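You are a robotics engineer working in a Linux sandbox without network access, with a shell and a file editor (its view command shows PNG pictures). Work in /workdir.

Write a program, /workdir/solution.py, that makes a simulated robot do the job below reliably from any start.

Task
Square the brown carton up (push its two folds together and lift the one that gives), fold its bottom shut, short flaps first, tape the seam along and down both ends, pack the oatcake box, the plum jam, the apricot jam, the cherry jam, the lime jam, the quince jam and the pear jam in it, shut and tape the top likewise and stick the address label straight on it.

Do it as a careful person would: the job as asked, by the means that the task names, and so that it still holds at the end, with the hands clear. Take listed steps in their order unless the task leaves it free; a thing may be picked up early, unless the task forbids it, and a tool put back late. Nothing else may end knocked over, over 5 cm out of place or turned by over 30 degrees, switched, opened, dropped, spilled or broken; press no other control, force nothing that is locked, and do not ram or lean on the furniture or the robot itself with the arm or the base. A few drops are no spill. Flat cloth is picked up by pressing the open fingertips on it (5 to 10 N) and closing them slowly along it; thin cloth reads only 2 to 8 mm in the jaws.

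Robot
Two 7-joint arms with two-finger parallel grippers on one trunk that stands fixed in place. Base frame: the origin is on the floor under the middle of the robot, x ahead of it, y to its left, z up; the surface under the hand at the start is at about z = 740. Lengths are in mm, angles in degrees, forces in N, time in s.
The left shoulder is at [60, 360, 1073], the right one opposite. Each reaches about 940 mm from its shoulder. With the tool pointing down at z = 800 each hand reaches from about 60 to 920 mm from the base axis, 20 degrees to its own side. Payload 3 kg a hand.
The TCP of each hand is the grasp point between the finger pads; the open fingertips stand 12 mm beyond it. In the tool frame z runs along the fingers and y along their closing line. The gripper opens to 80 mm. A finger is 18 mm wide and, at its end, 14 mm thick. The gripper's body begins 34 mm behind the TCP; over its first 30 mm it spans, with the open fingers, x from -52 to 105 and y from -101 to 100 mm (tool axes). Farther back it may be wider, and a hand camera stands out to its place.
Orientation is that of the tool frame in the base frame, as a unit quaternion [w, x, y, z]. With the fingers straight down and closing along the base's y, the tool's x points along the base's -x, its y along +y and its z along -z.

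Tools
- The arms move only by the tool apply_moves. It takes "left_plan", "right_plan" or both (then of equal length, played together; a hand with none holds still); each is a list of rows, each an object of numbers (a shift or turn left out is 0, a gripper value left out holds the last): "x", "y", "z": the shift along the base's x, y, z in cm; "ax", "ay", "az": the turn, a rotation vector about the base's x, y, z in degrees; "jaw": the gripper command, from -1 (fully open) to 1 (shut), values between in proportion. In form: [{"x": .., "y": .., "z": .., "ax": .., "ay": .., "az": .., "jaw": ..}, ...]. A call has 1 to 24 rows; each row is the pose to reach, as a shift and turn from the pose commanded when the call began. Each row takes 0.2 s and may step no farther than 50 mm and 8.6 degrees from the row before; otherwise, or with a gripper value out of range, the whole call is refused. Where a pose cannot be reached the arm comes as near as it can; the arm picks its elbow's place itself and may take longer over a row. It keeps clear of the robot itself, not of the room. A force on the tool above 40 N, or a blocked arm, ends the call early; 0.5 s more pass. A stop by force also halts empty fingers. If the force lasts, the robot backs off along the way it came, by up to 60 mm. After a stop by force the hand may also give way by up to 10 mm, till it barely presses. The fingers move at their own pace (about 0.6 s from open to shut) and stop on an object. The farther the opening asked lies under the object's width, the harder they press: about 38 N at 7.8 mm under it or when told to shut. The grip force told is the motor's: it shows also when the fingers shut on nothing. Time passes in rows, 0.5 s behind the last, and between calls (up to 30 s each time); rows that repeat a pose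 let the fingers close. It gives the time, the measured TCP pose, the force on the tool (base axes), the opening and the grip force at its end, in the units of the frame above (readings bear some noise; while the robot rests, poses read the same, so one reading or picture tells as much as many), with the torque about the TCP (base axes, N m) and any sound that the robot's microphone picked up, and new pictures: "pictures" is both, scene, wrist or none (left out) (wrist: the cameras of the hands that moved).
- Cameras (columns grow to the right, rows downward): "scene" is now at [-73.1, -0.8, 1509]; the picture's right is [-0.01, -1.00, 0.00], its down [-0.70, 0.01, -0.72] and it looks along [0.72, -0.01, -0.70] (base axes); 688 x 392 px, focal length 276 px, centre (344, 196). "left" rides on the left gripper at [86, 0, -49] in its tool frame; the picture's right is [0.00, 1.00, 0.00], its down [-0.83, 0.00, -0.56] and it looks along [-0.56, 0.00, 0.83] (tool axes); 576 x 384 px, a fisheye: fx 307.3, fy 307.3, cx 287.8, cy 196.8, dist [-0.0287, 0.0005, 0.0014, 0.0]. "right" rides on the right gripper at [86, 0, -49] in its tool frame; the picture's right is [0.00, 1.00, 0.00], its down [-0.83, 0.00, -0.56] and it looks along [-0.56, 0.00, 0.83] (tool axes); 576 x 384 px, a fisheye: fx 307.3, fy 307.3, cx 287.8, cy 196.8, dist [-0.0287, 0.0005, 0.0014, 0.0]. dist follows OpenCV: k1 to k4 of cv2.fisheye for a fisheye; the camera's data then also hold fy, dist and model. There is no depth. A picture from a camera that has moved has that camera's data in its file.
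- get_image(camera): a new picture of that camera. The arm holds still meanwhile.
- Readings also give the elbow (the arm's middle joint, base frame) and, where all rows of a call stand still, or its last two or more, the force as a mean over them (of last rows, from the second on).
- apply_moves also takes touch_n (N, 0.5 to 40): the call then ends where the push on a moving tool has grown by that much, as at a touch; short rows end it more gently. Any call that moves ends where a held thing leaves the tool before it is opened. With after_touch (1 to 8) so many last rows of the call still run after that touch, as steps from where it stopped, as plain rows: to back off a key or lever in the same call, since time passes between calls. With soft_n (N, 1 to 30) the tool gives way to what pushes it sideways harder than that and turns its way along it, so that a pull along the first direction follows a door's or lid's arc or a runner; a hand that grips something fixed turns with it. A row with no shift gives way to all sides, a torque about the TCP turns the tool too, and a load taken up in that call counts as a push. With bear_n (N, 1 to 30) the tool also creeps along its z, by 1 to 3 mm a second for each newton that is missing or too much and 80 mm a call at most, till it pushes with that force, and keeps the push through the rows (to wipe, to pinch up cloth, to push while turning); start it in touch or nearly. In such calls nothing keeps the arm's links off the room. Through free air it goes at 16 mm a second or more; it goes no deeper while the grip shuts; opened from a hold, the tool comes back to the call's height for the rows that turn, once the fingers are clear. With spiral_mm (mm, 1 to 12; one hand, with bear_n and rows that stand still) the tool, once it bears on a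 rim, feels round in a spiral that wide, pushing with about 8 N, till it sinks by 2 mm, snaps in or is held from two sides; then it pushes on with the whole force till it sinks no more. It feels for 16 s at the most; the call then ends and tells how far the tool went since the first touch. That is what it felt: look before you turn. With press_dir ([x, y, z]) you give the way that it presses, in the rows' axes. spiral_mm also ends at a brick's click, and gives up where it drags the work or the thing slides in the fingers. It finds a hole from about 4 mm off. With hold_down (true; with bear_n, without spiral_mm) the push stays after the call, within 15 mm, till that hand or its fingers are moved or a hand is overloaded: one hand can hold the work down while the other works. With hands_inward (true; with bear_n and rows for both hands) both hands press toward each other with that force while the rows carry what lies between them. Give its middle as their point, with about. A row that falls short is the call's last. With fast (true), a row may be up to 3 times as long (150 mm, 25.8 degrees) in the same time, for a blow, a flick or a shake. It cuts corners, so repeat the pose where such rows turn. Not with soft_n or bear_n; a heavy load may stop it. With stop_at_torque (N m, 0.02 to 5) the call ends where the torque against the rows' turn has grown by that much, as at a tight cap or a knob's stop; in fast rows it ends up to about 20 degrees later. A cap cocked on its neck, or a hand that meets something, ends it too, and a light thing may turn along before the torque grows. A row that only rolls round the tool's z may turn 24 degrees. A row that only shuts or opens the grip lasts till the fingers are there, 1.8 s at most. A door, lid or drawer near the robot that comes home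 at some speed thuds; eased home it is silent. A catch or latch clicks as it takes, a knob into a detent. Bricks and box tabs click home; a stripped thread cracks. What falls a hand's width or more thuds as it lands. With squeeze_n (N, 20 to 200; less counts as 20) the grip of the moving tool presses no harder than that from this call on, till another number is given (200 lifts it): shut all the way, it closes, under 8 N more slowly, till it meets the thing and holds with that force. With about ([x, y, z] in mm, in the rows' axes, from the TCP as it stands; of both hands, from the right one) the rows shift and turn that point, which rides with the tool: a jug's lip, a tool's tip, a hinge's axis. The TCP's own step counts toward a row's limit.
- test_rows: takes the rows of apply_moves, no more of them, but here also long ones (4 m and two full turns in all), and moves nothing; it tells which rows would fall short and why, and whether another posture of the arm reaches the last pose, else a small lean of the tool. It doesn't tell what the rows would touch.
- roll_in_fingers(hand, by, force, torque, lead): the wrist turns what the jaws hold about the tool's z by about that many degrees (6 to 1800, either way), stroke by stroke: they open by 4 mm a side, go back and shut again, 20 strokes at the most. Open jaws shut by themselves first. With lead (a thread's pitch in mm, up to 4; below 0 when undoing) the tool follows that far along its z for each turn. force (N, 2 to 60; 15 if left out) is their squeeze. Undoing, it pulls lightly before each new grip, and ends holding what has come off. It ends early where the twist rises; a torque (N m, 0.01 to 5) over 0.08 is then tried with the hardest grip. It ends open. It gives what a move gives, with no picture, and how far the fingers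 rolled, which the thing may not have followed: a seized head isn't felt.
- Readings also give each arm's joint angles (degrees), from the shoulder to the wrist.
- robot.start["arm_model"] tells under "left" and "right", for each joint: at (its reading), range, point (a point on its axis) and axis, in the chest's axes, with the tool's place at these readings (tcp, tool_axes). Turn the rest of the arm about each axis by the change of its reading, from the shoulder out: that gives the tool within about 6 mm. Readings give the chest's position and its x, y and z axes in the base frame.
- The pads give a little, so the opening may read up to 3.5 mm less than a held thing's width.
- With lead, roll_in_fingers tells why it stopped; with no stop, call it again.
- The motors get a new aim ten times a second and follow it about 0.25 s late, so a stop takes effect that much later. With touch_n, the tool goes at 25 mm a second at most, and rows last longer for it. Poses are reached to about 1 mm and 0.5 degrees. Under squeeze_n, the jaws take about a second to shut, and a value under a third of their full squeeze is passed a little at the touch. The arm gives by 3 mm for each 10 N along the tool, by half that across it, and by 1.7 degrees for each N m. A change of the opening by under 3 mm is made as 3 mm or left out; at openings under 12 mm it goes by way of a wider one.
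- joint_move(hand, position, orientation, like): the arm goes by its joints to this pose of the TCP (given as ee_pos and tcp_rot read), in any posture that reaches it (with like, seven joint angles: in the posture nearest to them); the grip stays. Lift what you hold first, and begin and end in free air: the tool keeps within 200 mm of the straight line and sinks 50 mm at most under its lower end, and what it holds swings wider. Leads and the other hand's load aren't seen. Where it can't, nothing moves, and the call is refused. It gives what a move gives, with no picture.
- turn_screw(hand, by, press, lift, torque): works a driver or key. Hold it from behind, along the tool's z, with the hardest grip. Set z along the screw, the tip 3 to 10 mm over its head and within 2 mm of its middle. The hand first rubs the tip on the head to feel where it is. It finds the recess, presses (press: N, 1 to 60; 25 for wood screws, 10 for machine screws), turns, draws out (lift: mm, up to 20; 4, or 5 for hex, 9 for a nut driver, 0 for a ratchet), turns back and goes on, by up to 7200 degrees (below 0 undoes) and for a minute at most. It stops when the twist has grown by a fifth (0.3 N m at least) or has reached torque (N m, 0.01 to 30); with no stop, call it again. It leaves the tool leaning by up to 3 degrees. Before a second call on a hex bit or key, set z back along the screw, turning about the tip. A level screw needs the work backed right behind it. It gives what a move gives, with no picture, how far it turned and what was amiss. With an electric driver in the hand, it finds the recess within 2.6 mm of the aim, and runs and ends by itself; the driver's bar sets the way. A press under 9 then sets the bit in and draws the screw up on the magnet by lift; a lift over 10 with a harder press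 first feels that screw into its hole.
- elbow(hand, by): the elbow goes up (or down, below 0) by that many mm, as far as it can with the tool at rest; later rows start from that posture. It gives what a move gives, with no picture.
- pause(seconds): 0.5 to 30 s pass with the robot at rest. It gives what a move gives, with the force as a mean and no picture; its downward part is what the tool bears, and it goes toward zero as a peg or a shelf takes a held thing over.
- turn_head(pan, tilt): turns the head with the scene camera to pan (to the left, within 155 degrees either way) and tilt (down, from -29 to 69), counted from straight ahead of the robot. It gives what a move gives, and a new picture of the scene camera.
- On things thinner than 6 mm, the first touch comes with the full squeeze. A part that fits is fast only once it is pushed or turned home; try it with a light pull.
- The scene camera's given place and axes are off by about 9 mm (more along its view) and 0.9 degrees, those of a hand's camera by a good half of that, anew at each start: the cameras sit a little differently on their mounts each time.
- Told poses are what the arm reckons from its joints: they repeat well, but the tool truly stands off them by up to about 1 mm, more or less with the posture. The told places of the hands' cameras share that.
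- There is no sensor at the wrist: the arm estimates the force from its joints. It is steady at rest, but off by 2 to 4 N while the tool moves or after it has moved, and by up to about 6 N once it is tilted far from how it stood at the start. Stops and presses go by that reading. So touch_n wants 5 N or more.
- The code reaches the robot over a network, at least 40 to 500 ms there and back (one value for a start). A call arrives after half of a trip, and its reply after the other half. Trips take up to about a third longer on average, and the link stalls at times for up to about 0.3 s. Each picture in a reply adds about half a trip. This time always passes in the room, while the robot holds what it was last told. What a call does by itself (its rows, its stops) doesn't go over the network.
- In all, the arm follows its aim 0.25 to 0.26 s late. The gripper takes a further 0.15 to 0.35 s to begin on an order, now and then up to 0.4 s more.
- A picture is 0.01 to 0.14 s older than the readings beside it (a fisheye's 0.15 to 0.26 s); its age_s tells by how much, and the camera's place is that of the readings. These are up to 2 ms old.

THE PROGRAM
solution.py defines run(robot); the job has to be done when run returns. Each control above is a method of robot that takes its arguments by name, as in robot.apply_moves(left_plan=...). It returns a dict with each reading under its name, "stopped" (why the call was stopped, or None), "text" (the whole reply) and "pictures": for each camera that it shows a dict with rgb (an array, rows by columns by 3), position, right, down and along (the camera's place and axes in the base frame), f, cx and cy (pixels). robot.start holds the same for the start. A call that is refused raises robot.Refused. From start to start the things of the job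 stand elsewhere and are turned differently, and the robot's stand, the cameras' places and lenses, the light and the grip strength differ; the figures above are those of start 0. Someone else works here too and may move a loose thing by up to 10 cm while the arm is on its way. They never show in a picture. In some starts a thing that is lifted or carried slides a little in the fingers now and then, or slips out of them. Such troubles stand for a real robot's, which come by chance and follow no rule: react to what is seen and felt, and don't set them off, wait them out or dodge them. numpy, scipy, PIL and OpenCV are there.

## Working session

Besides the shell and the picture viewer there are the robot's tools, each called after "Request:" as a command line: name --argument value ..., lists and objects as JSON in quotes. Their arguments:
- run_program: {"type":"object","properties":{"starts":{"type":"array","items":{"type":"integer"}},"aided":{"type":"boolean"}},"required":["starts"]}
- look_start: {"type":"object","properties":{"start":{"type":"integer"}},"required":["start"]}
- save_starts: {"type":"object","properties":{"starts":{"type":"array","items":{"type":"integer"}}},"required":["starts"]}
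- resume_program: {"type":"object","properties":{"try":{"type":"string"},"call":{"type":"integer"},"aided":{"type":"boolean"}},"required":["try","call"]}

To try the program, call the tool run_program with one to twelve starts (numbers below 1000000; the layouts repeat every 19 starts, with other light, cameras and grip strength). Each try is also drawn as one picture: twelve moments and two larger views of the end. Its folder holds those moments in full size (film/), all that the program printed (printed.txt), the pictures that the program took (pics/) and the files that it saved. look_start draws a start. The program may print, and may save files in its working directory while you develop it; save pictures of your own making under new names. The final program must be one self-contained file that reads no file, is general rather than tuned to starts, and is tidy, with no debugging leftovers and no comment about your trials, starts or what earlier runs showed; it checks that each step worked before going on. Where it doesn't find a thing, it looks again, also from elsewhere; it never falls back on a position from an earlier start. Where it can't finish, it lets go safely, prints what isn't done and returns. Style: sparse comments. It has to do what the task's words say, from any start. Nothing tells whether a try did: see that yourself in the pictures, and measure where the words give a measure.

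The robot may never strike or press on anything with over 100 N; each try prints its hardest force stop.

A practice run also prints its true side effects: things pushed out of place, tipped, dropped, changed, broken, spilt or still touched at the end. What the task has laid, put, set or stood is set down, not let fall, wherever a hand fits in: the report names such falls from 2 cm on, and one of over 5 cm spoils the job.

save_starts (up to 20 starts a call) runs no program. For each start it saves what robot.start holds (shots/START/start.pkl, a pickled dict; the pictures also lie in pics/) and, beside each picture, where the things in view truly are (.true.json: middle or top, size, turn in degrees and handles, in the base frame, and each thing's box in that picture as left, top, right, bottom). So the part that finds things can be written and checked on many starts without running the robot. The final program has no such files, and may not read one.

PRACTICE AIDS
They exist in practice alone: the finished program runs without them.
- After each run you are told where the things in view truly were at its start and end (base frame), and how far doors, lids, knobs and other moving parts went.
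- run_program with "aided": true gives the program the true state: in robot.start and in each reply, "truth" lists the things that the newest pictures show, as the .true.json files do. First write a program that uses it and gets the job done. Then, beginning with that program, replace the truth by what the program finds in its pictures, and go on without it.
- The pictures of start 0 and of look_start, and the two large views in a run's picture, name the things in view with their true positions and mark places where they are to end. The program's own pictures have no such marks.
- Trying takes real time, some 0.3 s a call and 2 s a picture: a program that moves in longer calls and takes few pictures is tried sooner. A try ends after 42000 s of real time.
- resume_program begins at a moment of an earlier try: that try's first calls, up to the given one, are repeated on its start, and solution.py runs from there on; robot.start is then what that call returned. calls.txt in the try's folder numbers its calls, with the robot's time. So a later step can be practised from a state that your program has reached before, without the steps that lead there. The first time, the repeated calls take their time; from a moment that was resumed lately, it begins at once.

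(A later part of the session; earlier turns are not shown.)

```bash
cd /workdir/src; cat p6_job.py
```

```text
# ---------------------------------------------------------------- the job

SURVEY = ((20, 300, 1080, 0, 0), (130, 220, 1040, 55, 8), (100, 370, 940, 0, 8),
          (170, 340, 1080, -90, 12), (240, 330, 1020, -170, 8))
CAMERA = vec(86, 0, -49)
TURN_UP = dict(low=TABLE + 88.5, high=TABLE + 135.5, rolls=(30, -60), dips=(12, 12), carry=TABLE + 172)
TURN_OVER = dict(low=TABLE + 107, high=TABLE + 82, rolls=(180, 0), dips=(-12, -3, -.1, -.1, .1, .1, 4, 13), carry=TABLE + 180)
SPREAD, HALF_SHUT, SHUT = [-58, -58, -18, -18], [87, 87, 44, 44], [90] * 4
# Jars at one end of the carton: x, y, the hand's yaw, its pitch on the jar, and the jar's tilt on the way in.
SLOTS = (56, 79, 0, -6, 16), (-56, 79, 180, -6, 16), (0, 72, 180, -12, 0)
LOOKS = {BOX: [BOX, FALLEN_BOX], FALLEN_BOX: [BOX, FALLEN_BOX], FALLEN_JAR: [JAR]}
WIDTHS = {JAR: [49], FALLEN_JAR: [49, 63], BOX: [39], FALLEN_BOX: [59], GUN: [22]}
TURNS = {JAR: range(0, 360, 30), FALLEN_JAR: (0, -30, 30), BOX: (0, 180), FALLEN_BOX: (0, 180), GUN: [0]}
# Pitches and cants of the hand for moving goods, the easiest first.
SLANTS = (((0, 15, -15, 30, -30, 42, -42, -52), [0]), ((20, -20, 25, -25, -30), [0]), ((-36, -47, -52), [0]),
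          ((0, 30, -30, 42, -42, -50), (-14, 14)))
RAISING = [(vec(12, 0, TABLE + 25), Ry(lean) @ Rz(yaw) @ DOWN, opening)
           for opening in (80, 68) for lean, yaw in ((48, 0), (35, 180), (25, 180))]
SHIFTING = [(Rz(yaw) @ vec(-10 * np.sign(pitch), 0, TABLE + 29), Rz(yaw) @ Rx(cant) @ Ry(-pitch) @ DOWN, 80)
            for pitch, cant, yaw in product((0, 20, -20, 35, -35, -50), (0, 12, -12), range(0, 360, 90))]
BY_NECK, BY_TAIL = 14, 28                    # the hand's pitch on the tape gun, to carry it and to drag it


def stretch(hand, p, R):
    """How far the wrist must at least be from the shoulder; 719 is a straight arm."""
    x, y, z = (p - SHOULDERS[hand]) @ R
    return np.hypot(np.hypot(x, y) - 88, z - 210)


def footprint(frame, path):
    """The places on the table over which a hand comes lower than the goods' tops."""
    P = np.concatenate([frame.points(p + hand_points(w) @ R.T) for p, R, w in path])
    return P[P[:, 2] < JAR_TOP + 15] * (1, 1, 0) + UP * TABLE


def floor(frame, length, width):
    return np.array([frame.at(x, y, TABLE) for x in np.linspace(-length, length, 9) for y in np.linspace(-width, width, 9)])


def grasps(kind, pitches, cants=(0,)):
    """Ways to hold a thing, in its own frame."""
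    if kind is GUN:
        return [(vec(-80 * (pitch == BY_TAIL), 0, TABLE + 29), Ry(-pitch) @ DOWN, 56) for pitch in pitches]
    openings = [opening for opening in (80, 64) if opening > WIDTHS[kind][0] + 12]
    yaws = range(0, 360, 10 if kind is JAR else 180)
    return [(Rz(yaw) @ vec(-6 * np.sign(pitch) * (abs(pitch) > 45), 0, kind.top - 3 - np.clip(abs(pitch) - 12, 0, 30) / 6),
             Rz(yaw) @ Rx(cant) @ Ry(-pitch) @ DOWN, opening)
            for opening, pitch, cant, yaw in product(openings, pitches, cants, yaws)]


def gun_floor(frame):
    """The places on the table that the tape gun and a hand on it take up."""
    return np.r_[footprint(frame, grasps(GUN, [BY_TAIL, BY_NECK])), floor(frame.moved(40, 20), 150, 62)]


def capacity(spots, taken, enough):
    """How many more jars fit on some spots once one is taken."""
    for count in range(enough):
        spots = spots[np.linalg.norm(spots - taken, axis=1) > 70]
        if not len(spots):
            return count
        taken = spots[np.linalg.norm(spots - spots.mean(0), axis=1).argmax()]
    return enough


def find_bench(robot):
    pictures = [robot.start['pictures'][h] for h in SIDES]
    return find_table([View(p, table_colour(p), np.zeros(6)) for p in pictures])


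def within_reach(gun):
    """Where a tape gun that lies there has to be drawn, along its handle, before it can be lifted."""
    places = [gun.moved(-d, 0) for d in range(0, 150, 10)]
    return min(places, key=lambda place: max(703, stretch(RIGHT, *place.pose(*grasps(GUN, [BY_NECK])[0])[:2])))


class Job:
    flap = 1                                 # the long flap that the right hand works on: 1 is the far one
    sliding = 20, 0, 12                      # how the hands slide the carton: depth under its rim, roll and dip
    gun_pitch, gun_hold = BY_NECK, Ry(7) @ DOWN
    taping_posture = vec(61, 4, -42, 139, -156, 53, -4)

    def __init__(self, robot):
        self.robot, self.bot = robot, Pilot(robot)
        self.green, self.mounts = {}, {h: np.zeros(6) for h in SIDES}
        self.held, self.gun_home, self.views = {}, None, []

    # ---- looking

    def look(self, *hands):
        """Views from hands' cameras. Pictures lag, so the arms first come to rest."""
        self.bot.rest()
        pictures = {h: self.robot.get_image(camera=h)['pictures'][h] for h in hands}
        for h, picture in pictures.items():
            if h not in self.green:
                self.green[h] = table_colour(picture)
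        return [View(picture, self.green[h], self.mounts[h]) for h, picture in pictures.items()]

    def stand_at(self, posts, frame):
        """Brings hands to poses to look from, or as near as the walls and their reach allow."""
        bot, paths = self.bot, {}
        for hand, post in posts.items():
            p, R = frame.pose(*post)
            x, y, z = bot.table.local(p)
            out = bot.table.at(x, np.clip(y, 180 - bot.half_width, bot.half_width - 180), z) - SHOULDERS[hand]
            places = [SHOULDERS[hand] + out * (share, share, 1) for share in np.linspace(1, .5, 51) * max(1, 340 / norm(out[:2]))]
            paths[hand] = [(min(places, key=lambda p: max(690, stretch(hand, p, R))), R, 80)]
        bot.travel(paths)

    def survey(self):
        bot = self.bot
        bot.table, bot.half_width = find_bench(self.robot)
        views = {h: [] for h in SIDES}
        for shift in (0, 0, 0, 0, 0), (20, -70, 50, 25, 0), (-20, 40, 30, -25, 0):
            for x, y, z, yaw, pitch in np.add(SURVEY, shift):
                self.stand_at({h: (vec(x, s * y, z), Rz(s * yaw) @ Ry(pitch) @ DOWN) for h, s in SIDES.items()}, bot.table)
                for h, view in zip(SIDES, self.look(*SIDES)):
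                    views[h].append(view)
            if self.take_stock(views):
                return self.settle()
        raise Trouble('not all things are in sight')

    def take_stock(self, views):
        """Finds the things of the job in both hands' views. Tells whether all are there."""
        bot, every = self.bot, views[LEFT] + views[RIGHT]
        area = bot.table.moved(300, 0), 760, 1240
        self.box, self.label, self.gun, self.carton = (Thing(k, k.search(every, *area)[0][1]) for k in (BOX, LABEL, GUN, FLAT))
        bot.things = [self.box, self.label, self.gun, self.carton]

        def lids():
            found = JAR.search(every, bot.table.moved(230, 0), 500, 1200, count=12)
            return [Frame(f.x, f.y, 0) for score, f in found if score > JAR.least and bot.gap(f.at(0, 0, TABLE)) > 12]

        self.mounts = calibrate(views, lids()[:6])
        bot.table, bot.half_width = find_table(every)
        jars = [Thing(JAR, f) for f in (JAR.fit(every, f) for f in lids()) if f][:6]
        frames = [thing.kind.fit(every, thing.frame) for thing in bot.things]
        if len(jars) < 6 or None in frames:
            return False
        for thing, frame in zip(bot.things, frames):
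            thing.frame = frame
        self.goods = [self.box] + name_jams(every, jars)
        bot.things += jars
        return True

    def settle(self):
        x = self.bot.table.x + 92
        y = -3 - .6 * (x - 620)
        spare = np.clip(y - self.bot.table.y + self.bot.half_width - 475, 0, 25)
        self.work, self.hang = Frame(x, y - spare, -6 - spare / 6), Frame(570, -20, 0)

    def sightings(self, kind, thing, views, size):
        """Places on the table near a thing's last one that look like a kind and are not taken, as (score, frame)."""
        return [(score, f) for score, f in kind.search(views, thing.frame, size + 160, size + 160, count=4)
                if score > kind.least and f.distance(thing.frame) < size / 2 and self.bot.table.local(f.origin)[0] > -20
                and self.bot.gap(f.at(0, 0, kind.top - 15), thing) > 5]

    def refind(self, thing, views, size=260, kinds=None):
        """Finds a thing at or near its last place. Tells whether it was found."""
        for kind in kinds or LOOKS.get(thing.kind, [thing.kind]):
            for place in [thing.frame] * (kind is GUN) + [f for _, f in self.sightings(kind, thing, views, size)]:
                frame = kind.fit(views, place)
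                if frame and (kind is not BOX or plain_top(views, frame)):
                    thing.become(kind, frame)
                    return True
        return False

    def find_fallen(self, jar, views):
        others = [thing for thing in self.bot.things if thing is not jar]
        for score, frame in self.sightings(FALLEN_JAR, jar, [view.without(others) for view in views], 400):
            if score > JAR.search(views, frame, 120, 120)[0][0]:
                jar.become(FALLEN_JAR, frame)
                return True
        return False

    def look_at(self, hand, frame, z, back, yaw):
        self.stand_at({hand: (vec(min(frame.x - back, 760), frame.y, z), Rz(yaw) @ DOWN)}, BASE)
        return self.look(hand)

    def look_for(self, hand, thing):
        """Looks for a thing from several sides. A fallen jar is stood up; the box may stay on its side."""
        for post in 2 * [(960, 50, 0), (1040, 110, 30), (1040, 110, -30)]:
            views = self.look_at(hand, thing.frame, *post)
            if thing.kind in (JAR, FALLEN_JAR) and self.find_fallen(thing, views):
                if self.find_fallen(thing, self.look_at(hand, thing.frame, 960, 0, 0)) and self.stand_up(hand, thing):
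                    return
            elif self.refind(thing, views, 400):
                return
        raise Trouble(f'the {thing.name} is not to be found')

    def inspect(self, shape, angles):
        """Looks at the carton from its ends and finds its place and the angles of its shape."""
        for higher in 0, 90, 150:
            z = max(shape(angles)[..., 2].max() + 110, TABLE + 290) + higher
            self.stand_at({h: ((0, end * 250, z), crosswise(end, 14)) for h, end in self.ends().items()}, self.carton.frame)
            self.views = self.look(*SIDES)
            frame, found, match = self.fit_carton(shape, angles, range(0, 139, 6) if shape is lying else range(-72, 91, 6))
            if match > .45:
                self.carton.frame, self.carton.blocks = frame, bounds(shape(found))
                return found
        raise Trouble('the carton is not as it should be')

    def fit_carton(self, shape, angles, choices=()):
        return fit_carton(self.views, self.carton.frame, shape, angles, choices)

    # ---- picking and placing

    def choose(self, hand, options, thing):
        """The best of some (frame, grasp) pairs for a hand, or None."""
        bot, ranked = self.bot, []
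        for rank, (frame, grasp) in enumerate(options):
            p, R, opening = frame.pose(*grasp)
            room = min(bot.room_along(hand, [(p + UP * z, R) for z in (0, 20, 50, 100)], opening=opening, skip=thing),
                       (p + BODY @ R.T)[:, 2].min() - TABLE - 10)
            twist = abs(lean_and_yaw(hand, p, R) - lean_and_yaw(hand, *bot.aim[hand]))[2]
            if room > 2 and stretch(hand, p, R) < 716:
                ranked.append((min(room, 20) - max(0, stretch(hand, p, R) - 670) / 3 - twist / 25
                               - norm(lean_and_yaw(hand, p, R)[:2]) / 3 + opening / 4, rank))
        best = [options[rank] for _, rank in sorted(ranked, reverse=True)[:16]]
        for first_try in True, False:
            for frame, grasp in best:
                if bot.plan(hand, [frame.pose(*offset(grasp, 0, 0, z)) for z in (45, 0, 88)]).margin > 5:
                    return frame, grasp
            if best and first_try:
                bot.draw_back(hand)
        return None

    def pick(self, hand, thing, pitches, cants=(0,), lift=88):
        """Looks at a thing from close by and takes it. Tells if there was a way to."""
        bot = self.bot
        for _ in range(6):
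            choice = self.choose(hand, [(thing.frame, g) for g in grasps(thing.kind, pitches, cants)], thing)
            if choice is None:
                return False
            kind, (planned, grasp) = thing.kind, choice
            bot.travel({hand: [offset(grasp, 0, 0, z) for z in (45, 0, 88)]}, planned)
            height = max(45, 94 - grasp[1][2] @ CAMERA) + 60 * (BY_TAIL in pitches)
            bot.glide({hand: planned.pose(*offset(grasp[:2], 0, 0, height))})
            if not self.refind(thing, self.look(hand)):
                self.look_for(hand, thing)
                continue
            if thing.kind is not GUN:
                thing.frame = thing.frame.moved(0, 0, wrap(planned.yaw - thing.frame.yaw) if thing.kind is JAR
                                                else 180 * round(wrap(planned.yaw - thing.frame.yaw) / 180))
            if thing.kind is kind and thing.frame.distance(planned) < 10 and abs(wrap(thing.frame.yaw - planned.yaw)) < 8:
                if self.take(hand, thing, grasp, lift):
                    return True
        raise Trouble(f'the {thing.name} cannot be picked up')

    def take(self, hand, thing, grasp, lift=88):
        bot = self.bot
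        widths, squeeze = vec(*WIDTHS[thing.kind]), 200 if thing.kind is GUN else 20
        bot.play({hand: [offset(grasp, 0, 0, 30)]}, thing.frame)
        if bot.feel(hand, thing.frame.at(*grasp[0]), 9) or abs(bot.grip(hand, 0, squeeze_n=squeeze) - widths).min() > 6:
            bot.grip(hand, grasp[2])
            bot.shift({hand: UP * 45}, step=20)
            return False
        bot.things.remove(thing)
        closing = grasp[1][:, 1]
        grasp = grasp[0], turn(np.degrees(np.cross(closing, unit(closing * (1, 1, 0))))) @ grasp[1], grasp[2]
        self.held[hand] = thing, grasp
        bot.load[hand] = (thing.corners() - grasp[0]) @ grasp[1]
        bot.shift({hand: UP * lift}, step=16)
        return True

    def put(self, hand, frame, pose, way, play, clear, blind):
        """Lowers what a hand holds by some offsets from a pose till it stands, and lets go. Tells if there was room."""
        bot = self.bot
        over = offset(pose[:2], *way[0][:2], clear)
        bot.travel({hand: [over, pose[:2], over]}, frame)
        if blind:
            bot.play({hand: [offset(over, 0, 0, -blind)]}, frame, step=12, rest=1)
        bot.feel(hand, frame.points(pose[0] + way), 14 if self.held[hand][0] is self.gun else 7)
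        if bot.pose(hand)[0][2] > pose[0][2] + 18:
            bot.play({hand: [over]}, frame, step=20)
            return False
        self.let_go(hand, play, clear)
        return True

    def let_go(self, hand, play, clear):
        bot = self.bot
        bot.grip(hand, min(80, bot.width(hand) + play))
< truncated lines 283-588 >
...d = False
        for _ in range(9):
            angles = self.inspect(shape, angles)
            short, long = min(angles[:2]), min(angles[2:])
            if creased and short > 70 and long > 35:
                return
            creased = short > 70 and long > 23
            if creased:
                self.perform(crease_long_legs, rim, self.flap, steps=(40, 8, 10, 30))
                angles = HALF_SHUT
            elif short > 35:
                self.perform(tuck_legs, rim, steps=(40, 8, 40, 40, 8, 20))
                angles = [85, 85, 33, 33]
            else:
                self.perform(crease_short_legs, rim, short - 2, steps=(40, 12, 25))
                angles = [50, 50, *angles[2:]]
        raise Trouble('the flaps do not stay folded')

    def align(self, shape, rim, angles):
        """Slides the carton to the work place."""
        if self.carton.frame.distance(self.work) > 10 or abs(self.carton.frame.yaw - self.work.yaw) > 2.5:
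            depth, roll, dip = self.sliding
            z = rim - depth
            self.tumble(dict(low=z, high=z, rolls=(roll, roll), dips=(dip, dip), carry=z), shape, angles)
            self.inspect(shape, angles)

    def tape(self, shape, rim):
        angles = HALF_SHUT
        for _ in range(2):
            self.align(shape, rim, angles)
            self.run_tape(shape, rim)
            angles = self.inspect(shape, SHUT)
            if min(angles[2:]) > 78 and tape_gaps(self.views, self.carton.frame, rim + LID) == 0:
                return
        raise Trouble('the tape does not hold the seam')

    def run_tape(self, shape, rim):
        bot, frame = self.bot, self.carton.frame
        legs, hanging = partial(taping_legs, rim + LID, self.gun_hold), self.hang.pose(GUN_HANGS, GUN_UPRIGHT @ self.gun_hold)

        def path(leans):
            return [hanging] + [frame.pose(*w) for w in sum(legs(*leans), [])]

        def leans_from(postures):
            def margin(leans):
                return bot.trace(RIGHT, postures, densify(path(leans)))[1].max()

            weak, least = ramp(bot.squeeze(RIGHT), 34, 24), (18, -66)
            enough = min(10, max(0, margin(least) - 6))
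            options = product(np.arange(36 + 14 * weak, 20, -5), np.arange(-66 - 9 * weak, -65, 3))
            return next((leans for leans in options if margin(leans) > enough), least)

        def get_ready():
            self.take_gun()
            behind, push, off = self.begin(trimming_legs, hands=[LEFT], frame=self.hang)
            bot.travel({RIGHT: path(leans_from(bot.postures(RIGHT, *hanging)))}, like=self.taping_posture)
            leans = leans_from(bot.joints(RIGHT)[None])
            bot.play(behind, self.hang, step=25)
            bot.play(push, self.hang, step=8, rest=2)
            bot.play(off, self.hang, step=25)
            bot.load[RIGHT] = (self.gun.corners() - self.held[RIGHT][1][0]) @ self.gun_hold
            bot.play({RIGHT: legs(*leans)[0]}, frame, step=25)
            return leans

        leans = self.handle(RIGHT, get_ready)
        down, meet, up = ({RIGHT: leg} for leg in legs(*leans)[1:4])
        near, shut, ease, aside, back, lower, stay, rise, leave = self.begin(hold_legs, rim, hands=[LEFT])
        bot.play(near, frame)
        bot.play(shut, frame, rest=2)
        self.carton.blocks = bounds(shape(SHUT))
        bot.play(down, frame, step=25, rest=2)
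        tare = bot.force(RIGHT)[2]
        bot.play(meet, frame, step=4, rest=2)
        bot.play(up, frame, step=5, degrees=3, rest=2)
        sink = bot.press({RIGHT: -UP}, lambda: bot.force(RIGHT)[2] - tare, 9, 5.6, 10)
        first, second, corner, end, cut, away = ({RIGHT: leg} for leg in legs(*leans, sink)[4:])
        bot.play(first, frame, step=8, rest=2)
        bot.play(ease, frame, step=4)
        bot.play(aside, frame)
        bot.play(second, frame, step=8, degrees=4, rest=2)
        bot.play(back, frame)
        with suppress(Stopped):
            bot.play(lower, frame)
            bot.play(stay, frame, step=5, rest=2)
        bot.play(corner, frame, step=5, rest=2)
        bot.play(end, frame, step=5, rest=2)
        bot.play(cut, frame, step=8, degrees=3)
        bot.play(rise, frame)
        bot.mind_elbow(LEFT, leave[LEFT], frame)
        bot.play(leave, frame)
        self.handle(RIGHT, lambda: RIGHT in self.held and bot.play(away, frame))
        self.return_gun()

    def spread(self):
        """Bends the top flaps outward, so that the hands fit in."""
        self.make_room(floor(self.work, 135, 205))
        angles = [0] * 4
        for _ in range(6):
            angles = self.inspect(TOP_UP, angles)
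            if max(angles[:2]) > -42:
                self.perform(spread_short_legs, steps=(25, 10, 25))
                angles = [*SPREAD[:2], *angles[2:]]
            elif max(angles[2:]) > -11:
                self.perform(spread_long_legs, steps=(25, 10, 25))
                angles = SPREAD
            else:
                return
        raise Trouble('the top flaps do not stay open')

    def pack(self):
        """The box goes in the middle, and three jars at each end."""
        slots = {side: list(SLOTS) for side in SIDES.values()}
        for thing in self.goods:
            hand = self.hand_for(thing.frame)
            side = SIDES[hand] if slots[SIDES[hand]] else -SIDES[hand]
            x, *slot = (28, 0, 0, 0, 0) if thing is self.box else slots[side].pop(0)
            require(any(self.handle(hand, lambda: self.stow(hand, thing, side, x + dx, *slot)) for dx in (0, -4, 4)),
                    f'the {thing.name} does not go in')

    def stow(self, hand, thing, side, x, y, yaw, pitch, tilt):
        bot, frame = self.bot, self.carton.frame
        self.fetch(hand, thing, pitch)
        if thing is self.box:
            pose, way = (vec(x, y, thing.kind.top + 1), DOWN), [-3 * UP]
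        else:
            lean = Rx(side * 10) @ Rz(yaw) @ Ry(-tilt)
            foot = vec(x, side * y, TABLE + 8 + 25 * norm(lean[2, :2]))
            pose = foot + lean @ UP * (self.held[hand][1][0][2] - TABLE), lean @ Ry(-pitch) @ DOWN
            # A tilted jar is not pressed down, or its foot slides. The middle one goes in where there is most room.
            way = [UP] if tilt else [(0, side * (WIDTHS[self.box.kind][0] / 2 - 37), 14), (0, 0, 14), -3 * UP]
        stowed = self.put(hand, frame, pose, way, 7, 190, 120)
        if stowed:
            bot.travel({hand: [(vec(0, SIDES[hand] * 250, TABLE + 290), DOWN, 80)]}, frame)
        else:
            self.put_on_table(hand, floor(frame, 110, 200))
            self.inspect(TOP_UP, SPREAD)
        return stowed

    def peel_label(self):
        bot = self.bot
        near, scoop, peel, lift = peeling_legs()
        for _ in range(4):
            planned = self.label.frame = Frame(self.label.frame.x, self.label.frame.y, wrap(self.label.frame.yaw, 180, bot.table.yaw))
            bot.travel({LEFT: [(*w, 26) for w in near + scoop + lift]}, planned)
            bot.play({LEFT: near}, planned)
            if not self.refind(self.label, self.look(LEFT)):
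                self.look_for(LEFT, self.label)
            elif self.label.frame.distance(planned) < 10:
                frame = self.label.frame.moved(0, 0, 180 * round((planned.yaw - self.label.frame.yaw) / 180))
                with suppress(Stopped):
                    bot.play({LEFT: scoop}, frame, step=5, rest=1)
                    bot.grip(LEFT, 0, squeeze_n=20)
                with suppress(Slipped):
                    bot.play({LEFT: peel}, frame, step=4)
                bot.play({LEFT: lift}, frame, step=15)
                if not self.refind(self.label, self.look(LEFT)):
                    return
        raise Trouble('the label does not come off its stand')

    def lay_label(self):
        bot, frame = self.bot, self.carton.frame
        bot.load[LEFT] = np.array([(0, 0, 110)])
        _, over, pin, unpin = self.begin(pinning_legs, self.flap, hands=[RIGHT])
        near, lay, off, away = self.begin(labelling_legs, self.flap, hands=[LEFT])
        bot.play(near, frame, step=15, rest=3)
        with suppress(Slipped):
            bot.play(lay, frame, step=6, rest=1)
        bot.load[LEFT] = np.zeros((0, 3))
        bot.play(over, frame, step=20)
        bot.play(pin, frame, step=5, rest=2)
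        bot.grip(LEFT, 12)
        bot.play(off, frame, step=5)
        bot.play(away, frame, step=15)
        bot.play(unpin, frame, step=20)

    def stick_label(self):
        bot = self.bot
        self.peel_label()
        for _ in range(3):
            self.lay_label()
            if place := self.find_stuck_label():
                break
        require(place, 'the label is not on the carton')
        hand = self.hand_for(self.work)
        spots = [(vec(x, 0, RIM + LID + 12), Rz(90 * np.sign(place.yaw)).T @ crosswise(SIDES[hand], 0), 30) for x in (-38, 0, 38)]
        bot.travel({hand: [offset(w, 0, 0, z) for w in spots for z in (30, 0)]}, place)
        for spot in spots:
            bot.play({hand: [offset(spot, 0, 0, 12)]}, place)
            require(bot.feel(hand, place.at(*spot[0]) - 6 * UP, 7), 'the label is not pressed on')
            bot.shift({hand: 14 * UP}, step=10)
        place = self.find_stuck_label()
        require(place and abs(wrap(place.yaw - self.carton.frame.yaw, 90)) < 8, 'the label is not straight')

    def find_stuck_label(self):
        self.inspect(TOP_UP, SHUT)
        return STUCK_LABEL.fit(self.views, STUCK_LABEL.search(self.views, self.carton.frame, 260, 320)[0][1])

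    def steps(self):
        return (('looking round', self.survey),
                ('squaring the carton', self.square),
                ('standing it bottom up', lambda: self.tumble(TURN_UP, lying, [85])),
                ('shutting the bottom', lambda: self.shut(BOTTOM_UP, HIGH_RIM, [0] * 4)),
                ('taping the bottom', lambda: self.tape(BOTTOM_UP, HIGH_RIM)),
                ('turning it over', lambda: self.tumble(TURN_OVER, BOTTOM_UP, SHUT)),
                ('spreading the top flaps', self.spread),
                ('packing', self.pack),
                ('shutting the top', lambda: self.shut(TOP_UP, RIM, SPREAD)),
                ('taping the top', lambda: self.tape(TOP_UP, RIM)),
                ('sticking the label on', self.stick_label),
                ('drawing the hands back', self.look_over))

    def give_up(self):
        """Sets down what the hands hold and draws them back."""
        def set_down(hand):
            self.put_on_table(hand, *[floor(self.work, 110, 200)] * (self.held[hand][0] is not self.gun))

        for hand, act in [*product(self.held, [set_down]), *product(SIDES, [self.bot.draw_back])]:
            with suppress(Trouble, self.robot.Refused):
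                act(hand)


class SidelongJob(Job):
    """The job at a table so far off to the left that the right arm only reaches its edge.
    The left hand does all the fetching, and the carton goes nearer to the right arm to be taped."""
    flap, sliding = -1, (37, 36, 33)
    gun_pitch, gun_hold = 20, Ry(-20) @ DOWN
    taping_posture = None

    def settle(self):
        table = self.bot.table
        nearest = table.moved(0, table.local(SHOULDERS[RIGHT])[1])
        self.work, self.taping = nearest.moved(72, 100, -24), nearest.moved(68, 10, -2)
        self.handover, self.hang = nearest.moved(146, -283, -12), self.taping.moved(-40, -120)
        self.bot.home[RIGHT] = nearest.at(-280, -100, 1080)

    def hand_for(self, place):
        return LEFT

    def pick(self, hand, *args, **options):
        if hand == LEFT:
            self.bot.draw_back(RIGHT)
        return super().pick(hand, *args, **options)

    def look_at(self, hand, frame, z, back, yaw):
        if hand == LEFT:
            self.bot.draw_back(RIGHT)
        self.stand_at({hand: (vec(-back, 0, z), Rz(yaw) @ DOWN)}, Frame(frame.x, frame.y, bearing(frame.origin - SHOULDERS[hand])))
        return self.look(hand)

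    def gun_zone(self):
        return np.concatenate([gun_floor(within_reach(self.handover)), gun_floor(self.handover), floor(self.taping, 95, 130)])

    def steps(self):
        first, *others, last = super().steps()
        return (first, ('bringing the tape gun near', self.hand_gun_over), ('turning the flat carton', self.turn_round), *others,
                ('putting the tape gun back', lambda: self.bring_gun(self.gun_place)), last)

    def hand_gun_over(self):
        self.bring_gun(self.handover)
        self.gun_place, self.gun_home = self.gun_home or self.gun.frame, self.handover

    def bring_gun(self, place):
        for _ in range(4):
            self.look_for(LEFT, self.gun)
            if self.gun.frame.moved(45, 0).distance(place.moved(45, 0)) < 25:
                return
            self.make_room(np.concatenate(np.linspace(gun_floor(self.gun.frame), gun_floor(place), 8)))
            self.drag_gun(LEFT, lambda _: place)
        raise Trouble('the tape gun does not come along')

    def turn_round(self):
        """Slides the flat carton under two fingertips, till the fold that gives lies on the left hand's side."""
        bot, goal = self.bot, self.work.moved(20, -47, 180)
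        for _ in range(9):
            frame = self.carton.frame
            rest = wrap(goal.yaw - frame.yaw, about=60)
            if frame.distance(goal) < 15 and abs(rest) < 4:
                return
            stage = Frame(goal.x, goal.y, frame.yaw + min(rest, 85) * (frame.distance(goal) < 60))
            self.make_room(np.concatenate([floor(frame, 136, 205)] + [floor(goal.moved(0, 0, a), 136, 205) for a in range(0, 180, 15)]))
            yaw = wrap(frame.yaw + 90, 180, middle_yaw(LEFT, goal.origin) - (stage.yaw - frame.yaw) / 2) - frame.yaw
            press = vec(0, 0, TABLE + 18), Rz(yaw) @ DOWN, 80
            bot.draw_back(RIGHT)
            bot.travel({LEFT: [f.pose(*offset(press, 0, 0, z)) for f, z in ((frame, 25), (frame, 0), (stage, 0))]})
            with suppress(Stopped):
                bot.press({LEFT: -UP}, lambda: bot.force(LEFT)[2], 15, 3, 30)
                bot.play({LEFT: [stage.pose(UP * bot.aim[LEFT][0][2], press[1])]}, step=10, degrees=3, rest=1)
                self.carton.frame = stage
            bot.shift({LEFT: 40 * UP}, step=10)
            self.inspect(lying, [0])
        raise Trouble('the flat carton does not come round')

    def tape(self, shape, rim):
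        self.bring_gun(self.handover)
        usual, self.work = self.work, self.taping
        super().tape(shape, rim)
        self.work = usual
        self.align(shape, rim, SHUT)


def run(robot):
    table, _ = find_bench(robot)
    job = SidelongJob(robot) if table.local(SHOULDERS[RIGHT])[0] < -620 else Job(robot)
    names, steps = zip(*job.steps())
    for i, step in enumerate(steps):
        try:
            step()
        except Exception as trouble:
            print(f'Stopped: {trouble}. Not done:', ', '.join(names[i:]))
            job.give_up()
            return
    print('The carton is packed, taped and labelled.')
```

```bash
cd /workdir/src; sed -n 280,592p p6_job.py
```

```text
    def let_go(self, hand, play, clear):
        bot = self.bot
        bot.grip(hand, min(80, bot.width(hand) + play))
        del self.held[hand]
        bot.load[hand] = np.zeros((0, 3))
        bot.shift({hand: UP * 30}, step=12)
        bot.shift({hand: UP * (clear - 25)})

    def put_on_table(self, hand, *zones):
        """Stands what a hand holds outside the first zone that leaves a place, else where it came from.
        Tells if it has moved."""
        thing, grasp = self.held[hand]
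        home = thing.frame
        for places in chain(*(self.free_places(hand, thing, zone) for zone in zones), [[home]]):
            places = [f.moved(0, 0, yaw) for f in places for yaw in TURNS[thing.kind]]
            while choice := self.choose(hand, [(f, (*grasp[:2], self.bot.width(hand) + 18)) for f in places], thing):
                if self.put(hand, choice[0], grasp, [-3 * UP], 14, 88, 0):
                    thing.frame = choice[0]
                    self.bot.things.append(thing)
                    return thing.frame.distance(home) > 1
                places = [f for f in places if f.distance(choice[0]) > 70]
        raise Trouble(f'no place for the {thing.name}')

    def stand_up(self, hand, jar):
        """Stands a fallen jar up, or else lays it where there is room for that. Tells if it stands."""
        for left in 3, 2, 1, 0:
            raising = self.choose(hand, [(jar.frame, g) for g in RAISING], jar)
            if raising or not (left and self.thin_out(jar.frame, 100)):
                break
        choice = raising or self.choose(hand, [(jar.frame, g) for g in SHIFTING], jar)
        require(choice, f'the {jar.name} has fallen out of reach')
        _, R, opening = grasp = choice[1]
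        self.bot.travel({hand: [offset(grasp, 0, 0, z) for z in (60, 0, 60)]}, jar.frame)
        if not self.take(hand, jar, grasp):
            return False
        zone = floor(self.work, 110, 200)
        if raising:
            jar.become(JAR, jar.frame)
            self.held[hand] = jar, (vec(0, 0, TABLE + 44), Ry(-90) @ R, opening)
        else:
            zone = np.r_[zone, floor(self.bot.table.moved(200, SIDES[hand] * (self.bot.half_width - 35)), 200, 35)]
        self.put_on_table(hand, zone)
        return bool(raising)

    def handle(self, hand, errand):
        """Does an errand with a thing in the hand, and begins anew when that slips out."""
        lost = None
        for _ in range(5):
            try:
                if lost:
                    self.look_for(hand, lost)
                return errand()
            except Slipped:
                require(hand in self.held, 'a hand lost its hold')
                lost, _ = self.held.pop(hand)
                self.bot.load[hand] = np.zeros((0, 3))
                self.bot.grip(hand, 80)
                lost.frame = Frame(*self.bot.pose(hand)[0][:2], lost.frame.yaw)
                self.bot.things.append(lost)
        raise Trouble('things keep slipping out of the fingers')

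    def look_over(self):
        """Makes sure of where the loose things are now."""
        self.stand_at({h: (vec(40, s * 310, 1050), DOWN) for h, s in SIDES.items()}, self.bot.table)
        views = self.look(*SIDES)
        for thing in self.bot.things:
            seen, known = [min(views, key=lambda view: norm(view.position - thing.frame.origin))], thing.frame
            if thing is not self.carton and not thing.kind.fit(seen, known):
                if self.refind(thing, seen, kinds=[thing.kind]) and thing.frame.distance(known) < 15:
                    thing.frame = known

    def hand_for(self, place):
        return LEFT if place.y > self.work.y else RIGHT

    def ends(self):
        """The carton's end that each hand works at."""
        return {h: side * np.sign(cos(self.carton.frame.yaw)) for h, side in SIDES.items()}

    def tumbling_legs(self, end, start, how):
        goal = self.work.moved(0, 0, 180 * round((start.yaw - self.work.yaw) / 180))
        return tumbling_legs(end, start, goal, **how)

    def squared(self, angle, slide):
        """Where the carton will lie when it has been opened from an angle."""
        return self.carton.frame.moved(*slide).moved(0, 25 * (1 - cos(angle)) - 47)

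    def squaring_paths(self, angle, slide):
        """Both hands' waypoints for opening the carton and for standing it up."""
        return {h: [self.carton.frame.pose(*w) for w in sum(opening_legs(end, angle, slide), [])]
                + sum(self.tumbling_legs(end, self.squared(angle, slide), TURN_UP), [])
                for h, end in self.ends().items()}

    def best_slide(self, angle):
        """How the carton should slide while it is opened, so that the hands reach it and keep off the tools."""
        def cost(slide):
            paths = self.squaring_paths(angle, slide)
            P = footprint(BASE, paths[LEFT] + paths[RIGHT])
            from_edge = self.bot.table.local(self.squared(angle, slide).origin)[0]
            wrists = self.bot.table.local(np.array([p - 295 * R[:, 2] for p, R, _ in paths[LEFT] + paths[RIGHT]]))
            return (max([695] + [stretch(h, *w[:2]) for h in SIDES for w in paths[h]]) + norm(slide) / 100
                    + max(0, abs(wrists[:, 1]).max() + (55 if angle else 15) - self.bot.half_width)
                    + max(0, 20 - min(thing.gap(P).min() for thing in (self.gun, self.label))) + max(0, 115 - from_edge))

        if angle > 30 or cost((0, 0, 0)) < 698:
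            return 0, 0, 0
        return min(product((0, -35, -70), (30, 0, -30, -60, -90, -120), vec(0, -.5, -1) * wrap(self.carton.frame.yaw, 180)), key=cost)

    def squaring_zone(self, angle, slide):
        P = [footprint(BASE, path) for path in self.squaring_paths(angle, slide).values()]
        return np.concatenate(P + [floor(self.carton.frame, 136, 130 + 85 * cos(angle)), floor(self.work, 95, 130),
                                   floor(self.squared(angle, slide), 136, 130)])

    def tumbling_zone(self, start, how):
        P = [footprint(BASE, sum(self.tumbling_legs(end, start, how), [])) for end in (1, -1)]
        return np.concatenate(P + [floor(self.work, 95, 130)])

    def gun_zone(self):
        near, home = within_reach(self.gun.frame), self.gun_home or self.gun.frame
        drags = [footprint(place, grasps(GUN, [BY_TAIL])) for place in (near, home) if near.distance(home) > 5]
        return np.concatenate([footprint(near, grasps(GUN, [BY_NECK])), *drags])

    def loose(self):
        return [t for t in self.goods if t in self.bot.things]

    def stand_aside(self, thing, zone):
        """Moves a thing out of a zone, if possible to where it may stay till it is packed."""
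        hand, later = self.hand_for(thing.frame), [self.gun_zone(), self.tumbling_zone(self.work, TURN_OVER)]
        if self.box in self.loose() and thing is not self.box:
            later += [footprint(self.box.frame, grasps(self.box.kind, [0]))]

        def errand():
            return (any(self.pick(hand, thing, *slants) for slants in SLANTS)
                    and self.put_on_table(hand, np.concatenate([zone, *later]), zone))

        return self.handle(hand, errand)

    def make_room(self, zone):
        """Stands goods aside that are in a zone, or that will be hard to reach."""
        moved = False
        for _ in range(14):
            awkward = [t for t in self.loose()
                       if t.gap(zone).min() < 18 or not 330 < norm((t.frame.origin - SHOULDERS[self.hand_for(t.frame)])[:2]) < 790]
            if any(self.stand_aside(thing, zone) for thing in awkward):
                moved = True
            elif moved:
                self.look_over()
                moved = False
            else:
                break
        require(all(t.gap(zone).min() > -10 for t in self.loose()), 'there is no room to work in')

    def thin_out(self, place, size):
        """Stands one of the goods that are nearest to a place aside. Tells if it could."""
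        near = [t for t in self.loose() if t.kind is not FALLEN_JAR and t.frame.distance(place) < 200]
        return any(self.stand_aside(t, floor(place, size, size)) for t in sorted(near, key=lambda t: t.frame.distance(place))[:3])

    def fetch(self, hand, thing, pitch):
        """Picks a thing up as it has to be held for packing; first moves it or a neighbour if need be."""
        for left in 4, 3, 2, 1, 0:
            if self.pick(hand, thing, (pitch,)):
                return
            require(left and self.thin_out(thing.frame, 50), f'the {thing.name} is out of reach')

    def drag_gun(self, hand, goal):
        """Slides the tape gun by its tail to a place that depends on where it lies."""
        def errand():
            require(self.pick(hand, self.gun, [BY_TAIL], lift=0), 'the tape gun is out of reach')
            self.gun_home = self.gun_home or self.gun.frame
            place = goal(self.gun.frame)
            self.bot.play({hand: [self.held[hand][1][:2]]}, place, step=10)
            self.let_go(hand, 14, 88)
            self.gun.frame = place
            self.bot.things.append(self.gun)

        self.handle(hand, errand)

    def take_gun(self):
        for _ in range(3):
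            self.make_room(self.gun_zone())
            if within_reach(self.gun.frame).distance(self.gun.frame):
                self.drag_gun(RIGHT, within_reach)
            if self.pick(RIGHT, self.gun, [self.gun_pitch]):
                self.gun_home = self.gun_home or self.gun.frame
                return
        raise Trouble('the tape gun is out of reach')

    def return_gun(self):
        def errand():
            if RIGHT not in self.held:
                self.take_gun()
            self.gun.frame = within_reach(self.gun_home)
            self.put_on_table(RIGHT)

        self.handle(RIGHT, errand)
        if self.gun.frame.distance(self.gun_home) > 32:
            self.drag_gun(RIGHT, lambda _: self.gun_home)

    def free_places(self, hand, thing, keep_free):
        """Batches of places for a thing on one hand's side. The first leave room for others that have to move."""
        bot, merits, foot = self.bot, {}, thing.corners()[::2]
        yaws = {JAR: [0], FALLEN_JAR: [180]}.get(thing.kind, (0, 45, 90, 135))
        for x, y, yaw in product(np.arange(35, 420, 12), np.arange(bot.half_width - 48, -100, -12), yaws):
            frame = bot.table.moved(x, SIDES[hand] * y, yaw)
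            reach = norm((frame.origin - SHOULDERS[hand])[:2])
            if 350 < reach < 780 and self.hand_for(frame) == hand:
                spare = Thing(thing.kind, frame).gap(keep_free).min()
                room = min(bot.gap(frame.points(foot)).min(), bot.table.local(frame.points(foot))[:, 0].min() + 10)
                if spare > 22 and room > 10 and bot.gap(frame.at(0, 0, TABLE + 130)) > 60:
                    merits[frame] = min(room, 40) + min(spare, 40) / 2 - max(0, reach - 750) / 2 - frame.distance(thing.frame) / 25
        waiting = sum(self.hand_for(t.frame) == hand and t.gap(keep_free).min() < 18 for t in self.loose())
        spots = np.array([f.origin for f in merits])
        left = {f: capacity(spots, f.origin, waiting) for f in merits}
        apart = []
        for f in sorted(merits, key=lambda f: (left[f], merits[f]), reverse=True):
            if all(f.distance(g) > 30 for g in apart):
                apart.append(f)
        for count in range(waiting, -1, -1):
            yield [f for f in apart if left[f] == count][:9]

    # ---- the steps

    def begin(self, legs, *args, hands=SIDES, like=None, frame=None):
        """Travels to where a manoeuvre on the carton starts; gives its legs, ready to play."""
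        legs = {h: legs(self.ends()[h], *args) for h in hands}
        self.bot.travel({h: sum(legs[h], []) for h in hands}, frame or self.carton.frame, like)
        return [dict(zip(hands, leg)) for leg in zip(*legs.values())]

    def back_out(self):
        self.bot.opening = {h: min(80, self.bot.width(h) + 6) for h in SIDES}
        for shift in (0, 10, 25), (0, 20, 15), (0, 0, 100):
            with suppress(Stopped, Slipped):
                self.bot.shift({h: vec(*shift) * (1, end, 1) for h, end in self.ends().items()}, self.carton.frame, step=12)

    def perform(self, legs, *args, steps):
        """Plays a manoeuvre of both hands, and backs out of it if they are stopped."""
        try:
            for leg, step in zip(self.begin(legs, *args), steps):
                with suppress(Slipped):
                    self.bot.play(leg, self.carton.frame, step=step, degrees=8, rest=2)
        except Stopped:
            self.back_out()

    def square(self, angle=0):
        """Opens the carton, from the angle at which its walls stand, till it stays square."""
        for left in 4, 3, 2, 1, 0:
            if abs(angle - 90) < 14:
                return
            require(left, 'the carton does not stay square')
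            try:
                self.open_out(0 if angle < 6 else min(angle, 80))
            except Stopped:
                self.back_out()
            angle = self.inspect(lying, [85])[0]

    def open_out(self, angle):
        """Opens the carton well past square, since its creases spring back."""
        bot, (lifter, holder) = self.bot, sorted(SIDES, key=self.ends().get)
        for last_try in False, False, True:
            frame, slide = self.carton.frame, self.best_slide(angle)
            self.make_room(self.squaring_zone(angle, slide))
            down, meet, lift, let_go, *_ = self.begin(opening_legs, angle, slide)
            bot.play(down, frame, step=20)
            if angle or last_try or lies_flat_at(self.look(holder, lifter), frame):
                break
            self.inspect(lying, [0])
            self.look_over()
        bot.play(meet, frame, step=8)
        bot.play(lift, frame, step=5, degrees=4, rest=2)
        self.carton.frame = self.squared(angle, slide)
        sunk = bot.press({lifter: -UP}, lambda: bot.force(lifter)[2], 9, 2, 12)
        over, to_stop, back = ({lifter: leg} for leg in opening_legs(-1, angle, slide, sunk)[4:])
        bot.play({holder: let_go[holder]}, frame, step=25)
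        bot.play(over, frame, step=6, rest=1)
        with suppress(Stopped):
            bot.play(to_stop, frame, step=5, touch_n=10)
        bot.play(back, frame, step=10)

    def tumble(self, how, shape, angles):
        """Takes the carton between both hands, turns it and sets it down at the work place."""
        bot = self.bot
        for _ in range(3):
            frame = self.carton.frame
            self.make_room(self.tumbling_zone(frame, how))
            with suppress(Stopped):
                over, near, meet, carry, release, away = self.begin(self.tumbling_legs, frame, how, frame=BASE)
                bot.play(over, step=30)
                bot.play(near, step=10)
                bot.play(meet, step=4)
                bot.play({h: [clasp(end, frame, how['low'], how['rolls'][0], how['dips'][0])] for h, end in self.ends().items()},
                         step=3, rest=2)
                if sum(end * bot.force(h) for h, end in self.ends().items()) @ frame.R[:, 1] / 2 > 9:
                    break
            self.back_out()
            found = self.inspect(shape, angles)
            if shape is lying:
                self.square(found[0])
        else:
            raise Trouble('the hands get no hold on the carton')
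        bot.play(carry, step=14, degrees=6)
        self.carton.frame = self.work
        try:
            bot.play(release, step=3)
            bot.play(away)
        except Stopped:
            self.back_out()

    def shut(self, shape, rim, angles):
        """Folds the short flaps in, then the long ones over them, creasing each so that it stays."""
        creased = False
        for _ in range(9):
            angles = self.inspect(shape, angles)
            short, long = min(angles[:2]), min(angles[2:])
            if creased and short > 70 and long > 35:
```

```bash
cd /workdir/src; cat p1_core.py
```

```text
"""Squares a flat carton, shuts and tapes its bottom, packs it, shuts and tapes its top, labels it."""
from collections import namedtuple
from contextlib import suppress
from copy import copy
from functools import partial
from itertools import chain, product

import cv2
import numpy as np
from scipy.optimize import least_squares, linear_sum_assignment
from scipy.spatial.transform import Rotation

LEFT, RIGHT = 'left', 'right'
SIDES = {LEFT: 1, RIGHT: -1}
TABLE = 740.0


class Trouble(Exception):
    """A step did not work."""


class Stopped(Trouble):
    """A move ended early."""


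class Slipped(Trouble):
    """What a hand held has left it."""


def require(condition, complaint):
    if not condition:
        raise Trouble(complaint)


# ---------------------------------------------------------------- geometry

def vec(*values):
    return np.array(values, float)


def norm(v):
    return float(np.linalg.norm(v))


def unit(v):
    return np.asarray(v, float) / norm(v)


def cos(degrees):
    return np.cos(np.radians(degrees))


def sin(degrees):
    return np.sin(np.radians(degrees))


def bearing(v):
    return float(np.degrees(np.arctan2(v[1], v[0])))


def wrap(angle, period=360, about=0):
    return (angle - about + period / 2) % period - period / 2 + about


def turn(rotvec):
    return Rotation.from_rotvec(np.radians(rotvec)).as_matrix()


def rotvec(R):
    return np.degrees(Rotation.from_matrix(R).as_rotvec())


def Rx(angle):
    return turn(vec(angle, 0, 0))


def Ry(angle):
    return turn(vec(0, angle, 0))


def Rz(angle):
    return turn(vec(0, 0, angle))


def tool(z, x):
    """The orientation with the fingers along z and the hand's camera on the side of x."""
    z = unit(z)
    x = unit(vec(*x) - z * (z @ x))
    return np.c_[x, np.cross(z, x), z]


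DOWN = tool((0, 0, -1), (-1, 0, 0))
UP = vec(0, 0, 1)


class Frame:
    """A place and a turn on the table; heights stay those of the base frame."""

    def __init__(self, x, y, yaw):
        self.x, self.y, self.yaw = float(x), float(y), float(yaw)
        self.origin, self.R = vec(x, y, 0), Rz(yaw)

    def at(self, *p):
        return self.origin + self.R @ vec(*p)

    def points(self, P):
        return self.origin + P @ self.R.T

    def local(self, P):
        return (P - self.origin) @ self.R

    def pose(self, p, R, *more):
        return (self.at(*p), self.R @ R, *more)

    def moved(self, x, y, yaw=0):
        return Frame(*self.at(x, y, 0)[:2], self.yaw + yaw)

    def distance(self, other):
        return norm(self.origin - other.origin)


BASE = Frame(0, 0, 0)


# ---------------------------------------------------------------- arms

class Arm:
    """Kinematics of one arm, for many postures at once."""

    def __init__(self, model, chest):
        self.zero = vec(*model['at'])
        self.low, self.high = np.array(model['range']).T
        self.points = np.array(model['point']) + chest
        self.axes = np.array([unit(a) for a in model['axis']])
        self.tcp = vec(*model['tcp']) + chest
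        self.R = Rotation.from_matrix(np.array(model['tool_axes']).T).as_matrix()

    def forward(self, q):
        R, t = np.tile(np.eye(3), (len(q), 1, 1)), np.zeros((len(q), 3))
        points, axes = [], []
        for point, axis, angle in zip(self.points, self.axes, (q - self.zero).T):
            points.append(R @ point + t)
            axes.append(R @ axis)
            R = R @ turn(angle[:, None] * axis)
            t = points[-1] - R @ point
        return R @ self.tcp + t, R @ self.R, np.stack(points, 1), np.stack(axes, 1)

    def follow(self, q, p, R, rounds=3):
        """Goes to the poses by the least joint motion, as the robot does. Gives joints and miss."""
        for i in range(rounds + 1):
            tcp, now, points, axes = self.forward(q)
            error = np.c_[p - tcp, np.radians(rotvec(R @ now.transpose(0, 2, 1))) * 300]
            if i == rounds:
                return q, np.linalg.norm(error, axis=1)
            Jt = np.radians(np.concatenate([np.cross(axes, tcp[:, None] - points), axes * 300], 2))
            for _ in range(2):
                step = (Jt @ np.linalg.solve(Jt.transpose(0, 2, 1) @ Jt + .05 * np.eye(6), error[..., None]))[..., 0]
                Jt = Jt * ~((q <= self.low) & (step < 0) | (q >= self.high) & (step > 0))[..., None]
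            step *= np.minimum(1, 15 / (abs(step).max(1, keepdims=True) + 1e-9))
            q = np.clip(q + step, self.low, self.high)

    def slack(self, q):
        """Degrees to the nearest joint limit. A stretched elbow counts as one,
        and nearly so does a wound-up shoulder with its axes in line, since it may then wind on."""
        wound = np.maximum(np.maximum(95 - abs(q[:, 0]), abs(q[:, 1]) - 8), 2)
        return np.min([np.minimum(q - self.low, self.high - q).min(1), q[:, 3] - 32, wound], 0)

    def links(self, q):
        """Balls round elbow and wrist: their middles and radii."""
        tcp, R, P, X = self.forward(q)
        bend = P[:, 4] + 384 * X[:, 4] * np.sign(((P[:, 3] - P[:, 4]) * X[:, 4]).sum(1))[:, None]
        return (np.stack([P[:, 2], bend, P[:, 3] + 60 * X[:, 3], P[:, 3] - 60 * X[:, 3],
                          P[:, 4] + 65 * X[:, 5], P[:, 4] - 65 * X[:, 5], tcp - 240 * R[..., 2]], 1),
                vec(75, 75, 72, 72, 60, 60, 58))


SHOULDERS = {h: vec(60, side * 360, 1073) for h, side in SIDES.items()}


def middle_yaw(hand, p):
    """The hand's yaw in the middle of its last joint's range."""
    return bearing(p - SHOULDERS[hand]) - 45 * SIDES[hand]


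def lean_and_yaw(hand, p, R):
    axis = np.cross(-UP, R[:, 2])
    lean = axis / max(norm(axis), 1e-9) * np.degrees(np.arctan2(norm(axis), -R[2, 2]))
    return vec(*lean[:2], wrap(bearing(-(turn(-lean) @ R)[:, 0]), about=middle_yaw(hand, p)))


def swing(hand, start, end):
    """Poses from start to end that turn the wrist the way its last joint can go."""
    a, b = lean_and_yaw(hand, *start[:2]), lean_and_yaw(hand, *end[:2])
    count = int(max(norm(end[0] - start[0]) / 44, norm(b - a) / 7)) + 1
    share = np.arange(1, count + 1)[:, None] / count
    v = a + (b - a) * share
    return list(zip(start[0] + (end[0] - start[0]) * share, turn(v * (1, 1, 0)) @ turn(v * UP) @ DOWN))


def subdivide(paths, step, degrees):
    """Cuts paths of waypoints (position, orientation[, opening]) into short rows that run together."""
    rows, last = [], [path[0] for path in paths]
    for stops in list(zip(*paths))[1:]:
        goals = [(*w, *old[len(w):]) for w, old in zip(stops, last)]
        moves = [(w[0] - old[0], rotvec(w[1] @ old[1].T)) for w, old in zip(goals, last)]
        count = int(max(max(norm(d) / step, norm(r) / degrees) for d, r in moves)) + 1
        for share in np.arange(1, count + 1) / count:
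            rows.append([(old[0] + d * share, turn(r * share) @ old[1], *w[2:])
                         for old, (d, r), w in zip(last, moves, goals)])
        last = goals
    return rows


class Bot:
    """Moves the hands through waypoints."""

    def __init__(self, robot):
        self.robot, self.state = robot, robot.start
        self.aim = {h: self.pose(h) for h in SIDES}
        self.opening = {h: self.width(h) for h in SIDES}

    def pose(self, hand):
        w, x, y, z = self.state[hand + '_tcp_rot']
        return vec(*self.state[hand + '_ee_pos']), Rotation.from_quat([x, y, z, w]).as_matrix()

    def joints(self, hand):
        return vec(*self.state[hand + '_joint angles'])

    def force(self, hand):
        return vec(*self.state[hand + '_contact_force'])

    def width(self, hand):
        return self.state[hand + '_gripper_width']

    def squeeze(self, hand):
        return self.state[hand + '_finger_force']

    def play(self, paths, frame=BASE, step=40, degrees=7, rest=0, **options):
        """Plays a path for each hand, together, and rests some rows at the end."""
        count = max(map(len, paths.values()))
        rows = subdivide([[(*self.aim[h], self.opening[h])] + [frame.pose(*w) for w in (path + path[-1:] * count)[:count]]
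                          for h, path in paths.items()], step, degrees)
        rows += rows[-1:] * rest
        for part in np.array_split(np.arange(len(rows)), -(-len(rows) // 24)):
            self.send(dict(zip(paths, zip(*(rows[i] for i in part)))), options)

    def send(self, rows, options):
        for h in rows:
            p0, R0 = self.aim[h]
            options = {**options, h + '_plan': [
                dict(zip(('x', 'y', 'z', 'ax', 'ay', 'az', 'jaw'),
                         map(float, (*(p - p0) / 10, *rotvec(R @ R0.T), np.clip(1 - w / 40, -1, 1)))))
                for p, R, w in rows[h]]}
        self.state = self.robot.apply_moves(**options)
        short = 'out of reach' in self.state['text']
        for h in rows:
            self.aim[h] = self.pose(h) if self.state['stopped'] or short else rows[h][-1][:2]
            self.opening[h] = rows[h][-1][2]
        self.check_stop()
        if short and max(norm(self.pose(h)[0] - rows[h][-1][0]) for h in rows) > 8:
            raise Stopped('a pose is out of reach')

    def rest(self):
        """Lets the arms come to rest in free air. A stop leaves their aim unsure; now it is where they stand."""
        self.state = self.robot.pause(seconds=.5)
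        self.aim = {h: self.pose(h) for h in SIDES}

    def check_stop(self):
        why = self.state['stopped']
        if why:
            raise Slipped('a thing slipped out of the fingers') if 'left the tool' in why else Stopped(why.split(';')[0])

    def shift(self, shifts, frame=BASE, **options):
        """Moves hands by one or more offsets from where they are aimed."""
        self.play({h: [(self.aim[h][0] + frame.R @ d, self.aim[h][1]) for d in np.atleast_2d(ds)]
                   for h, ds in shifts.items()}, **options)

    def grip(self, hand, opening, **options):
        self.play({hand: [(*self.aim[hand], opening)]}, rest=1, **options)
        return self.width(hand)

    def feel(self, hand, places, newtons=7):
        """Goes slowly to one or more places, and tells whether a touch ended the move."""
        try:
            self.play({hand: [(p, self.aim[hand][1]) for p in np.atleast_2d(places)]}, step=5, touch_n=newtons)
        except Stopped:
            return True
        return False

    def press(self, hands, push, newtons, stiffness, reach):
        """Creeps along each hand's way till push() reads this force. Gives the distance gone."""
        gone = 0
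        for _ in range(6):
            step = np.clip((newtons - push()) / stiffness, max(-4, -reach - gone), min(4, reach - gone))
            if abs(newtons - push()) < max(2, newtons / 7) or abs(step) < .2:
                break
            self.shift({h: way * step for h, way in hands.items()}, step=3, rest=2)
            gone += step
        return gone

    def reposture(self, hand, p, R, like):
        x, y, z, w = Rotation.from_matrix(R).as_quat()
        self.state = self.robot.joint_move(hand=hand, position=[float(v) for v in p], like=[float(v) for v in like],
                                           orientation=[float(v) for v in (w, x, y, z)])
        self.aim[hand] = self.pose(hand)
        self.check_stop()
```

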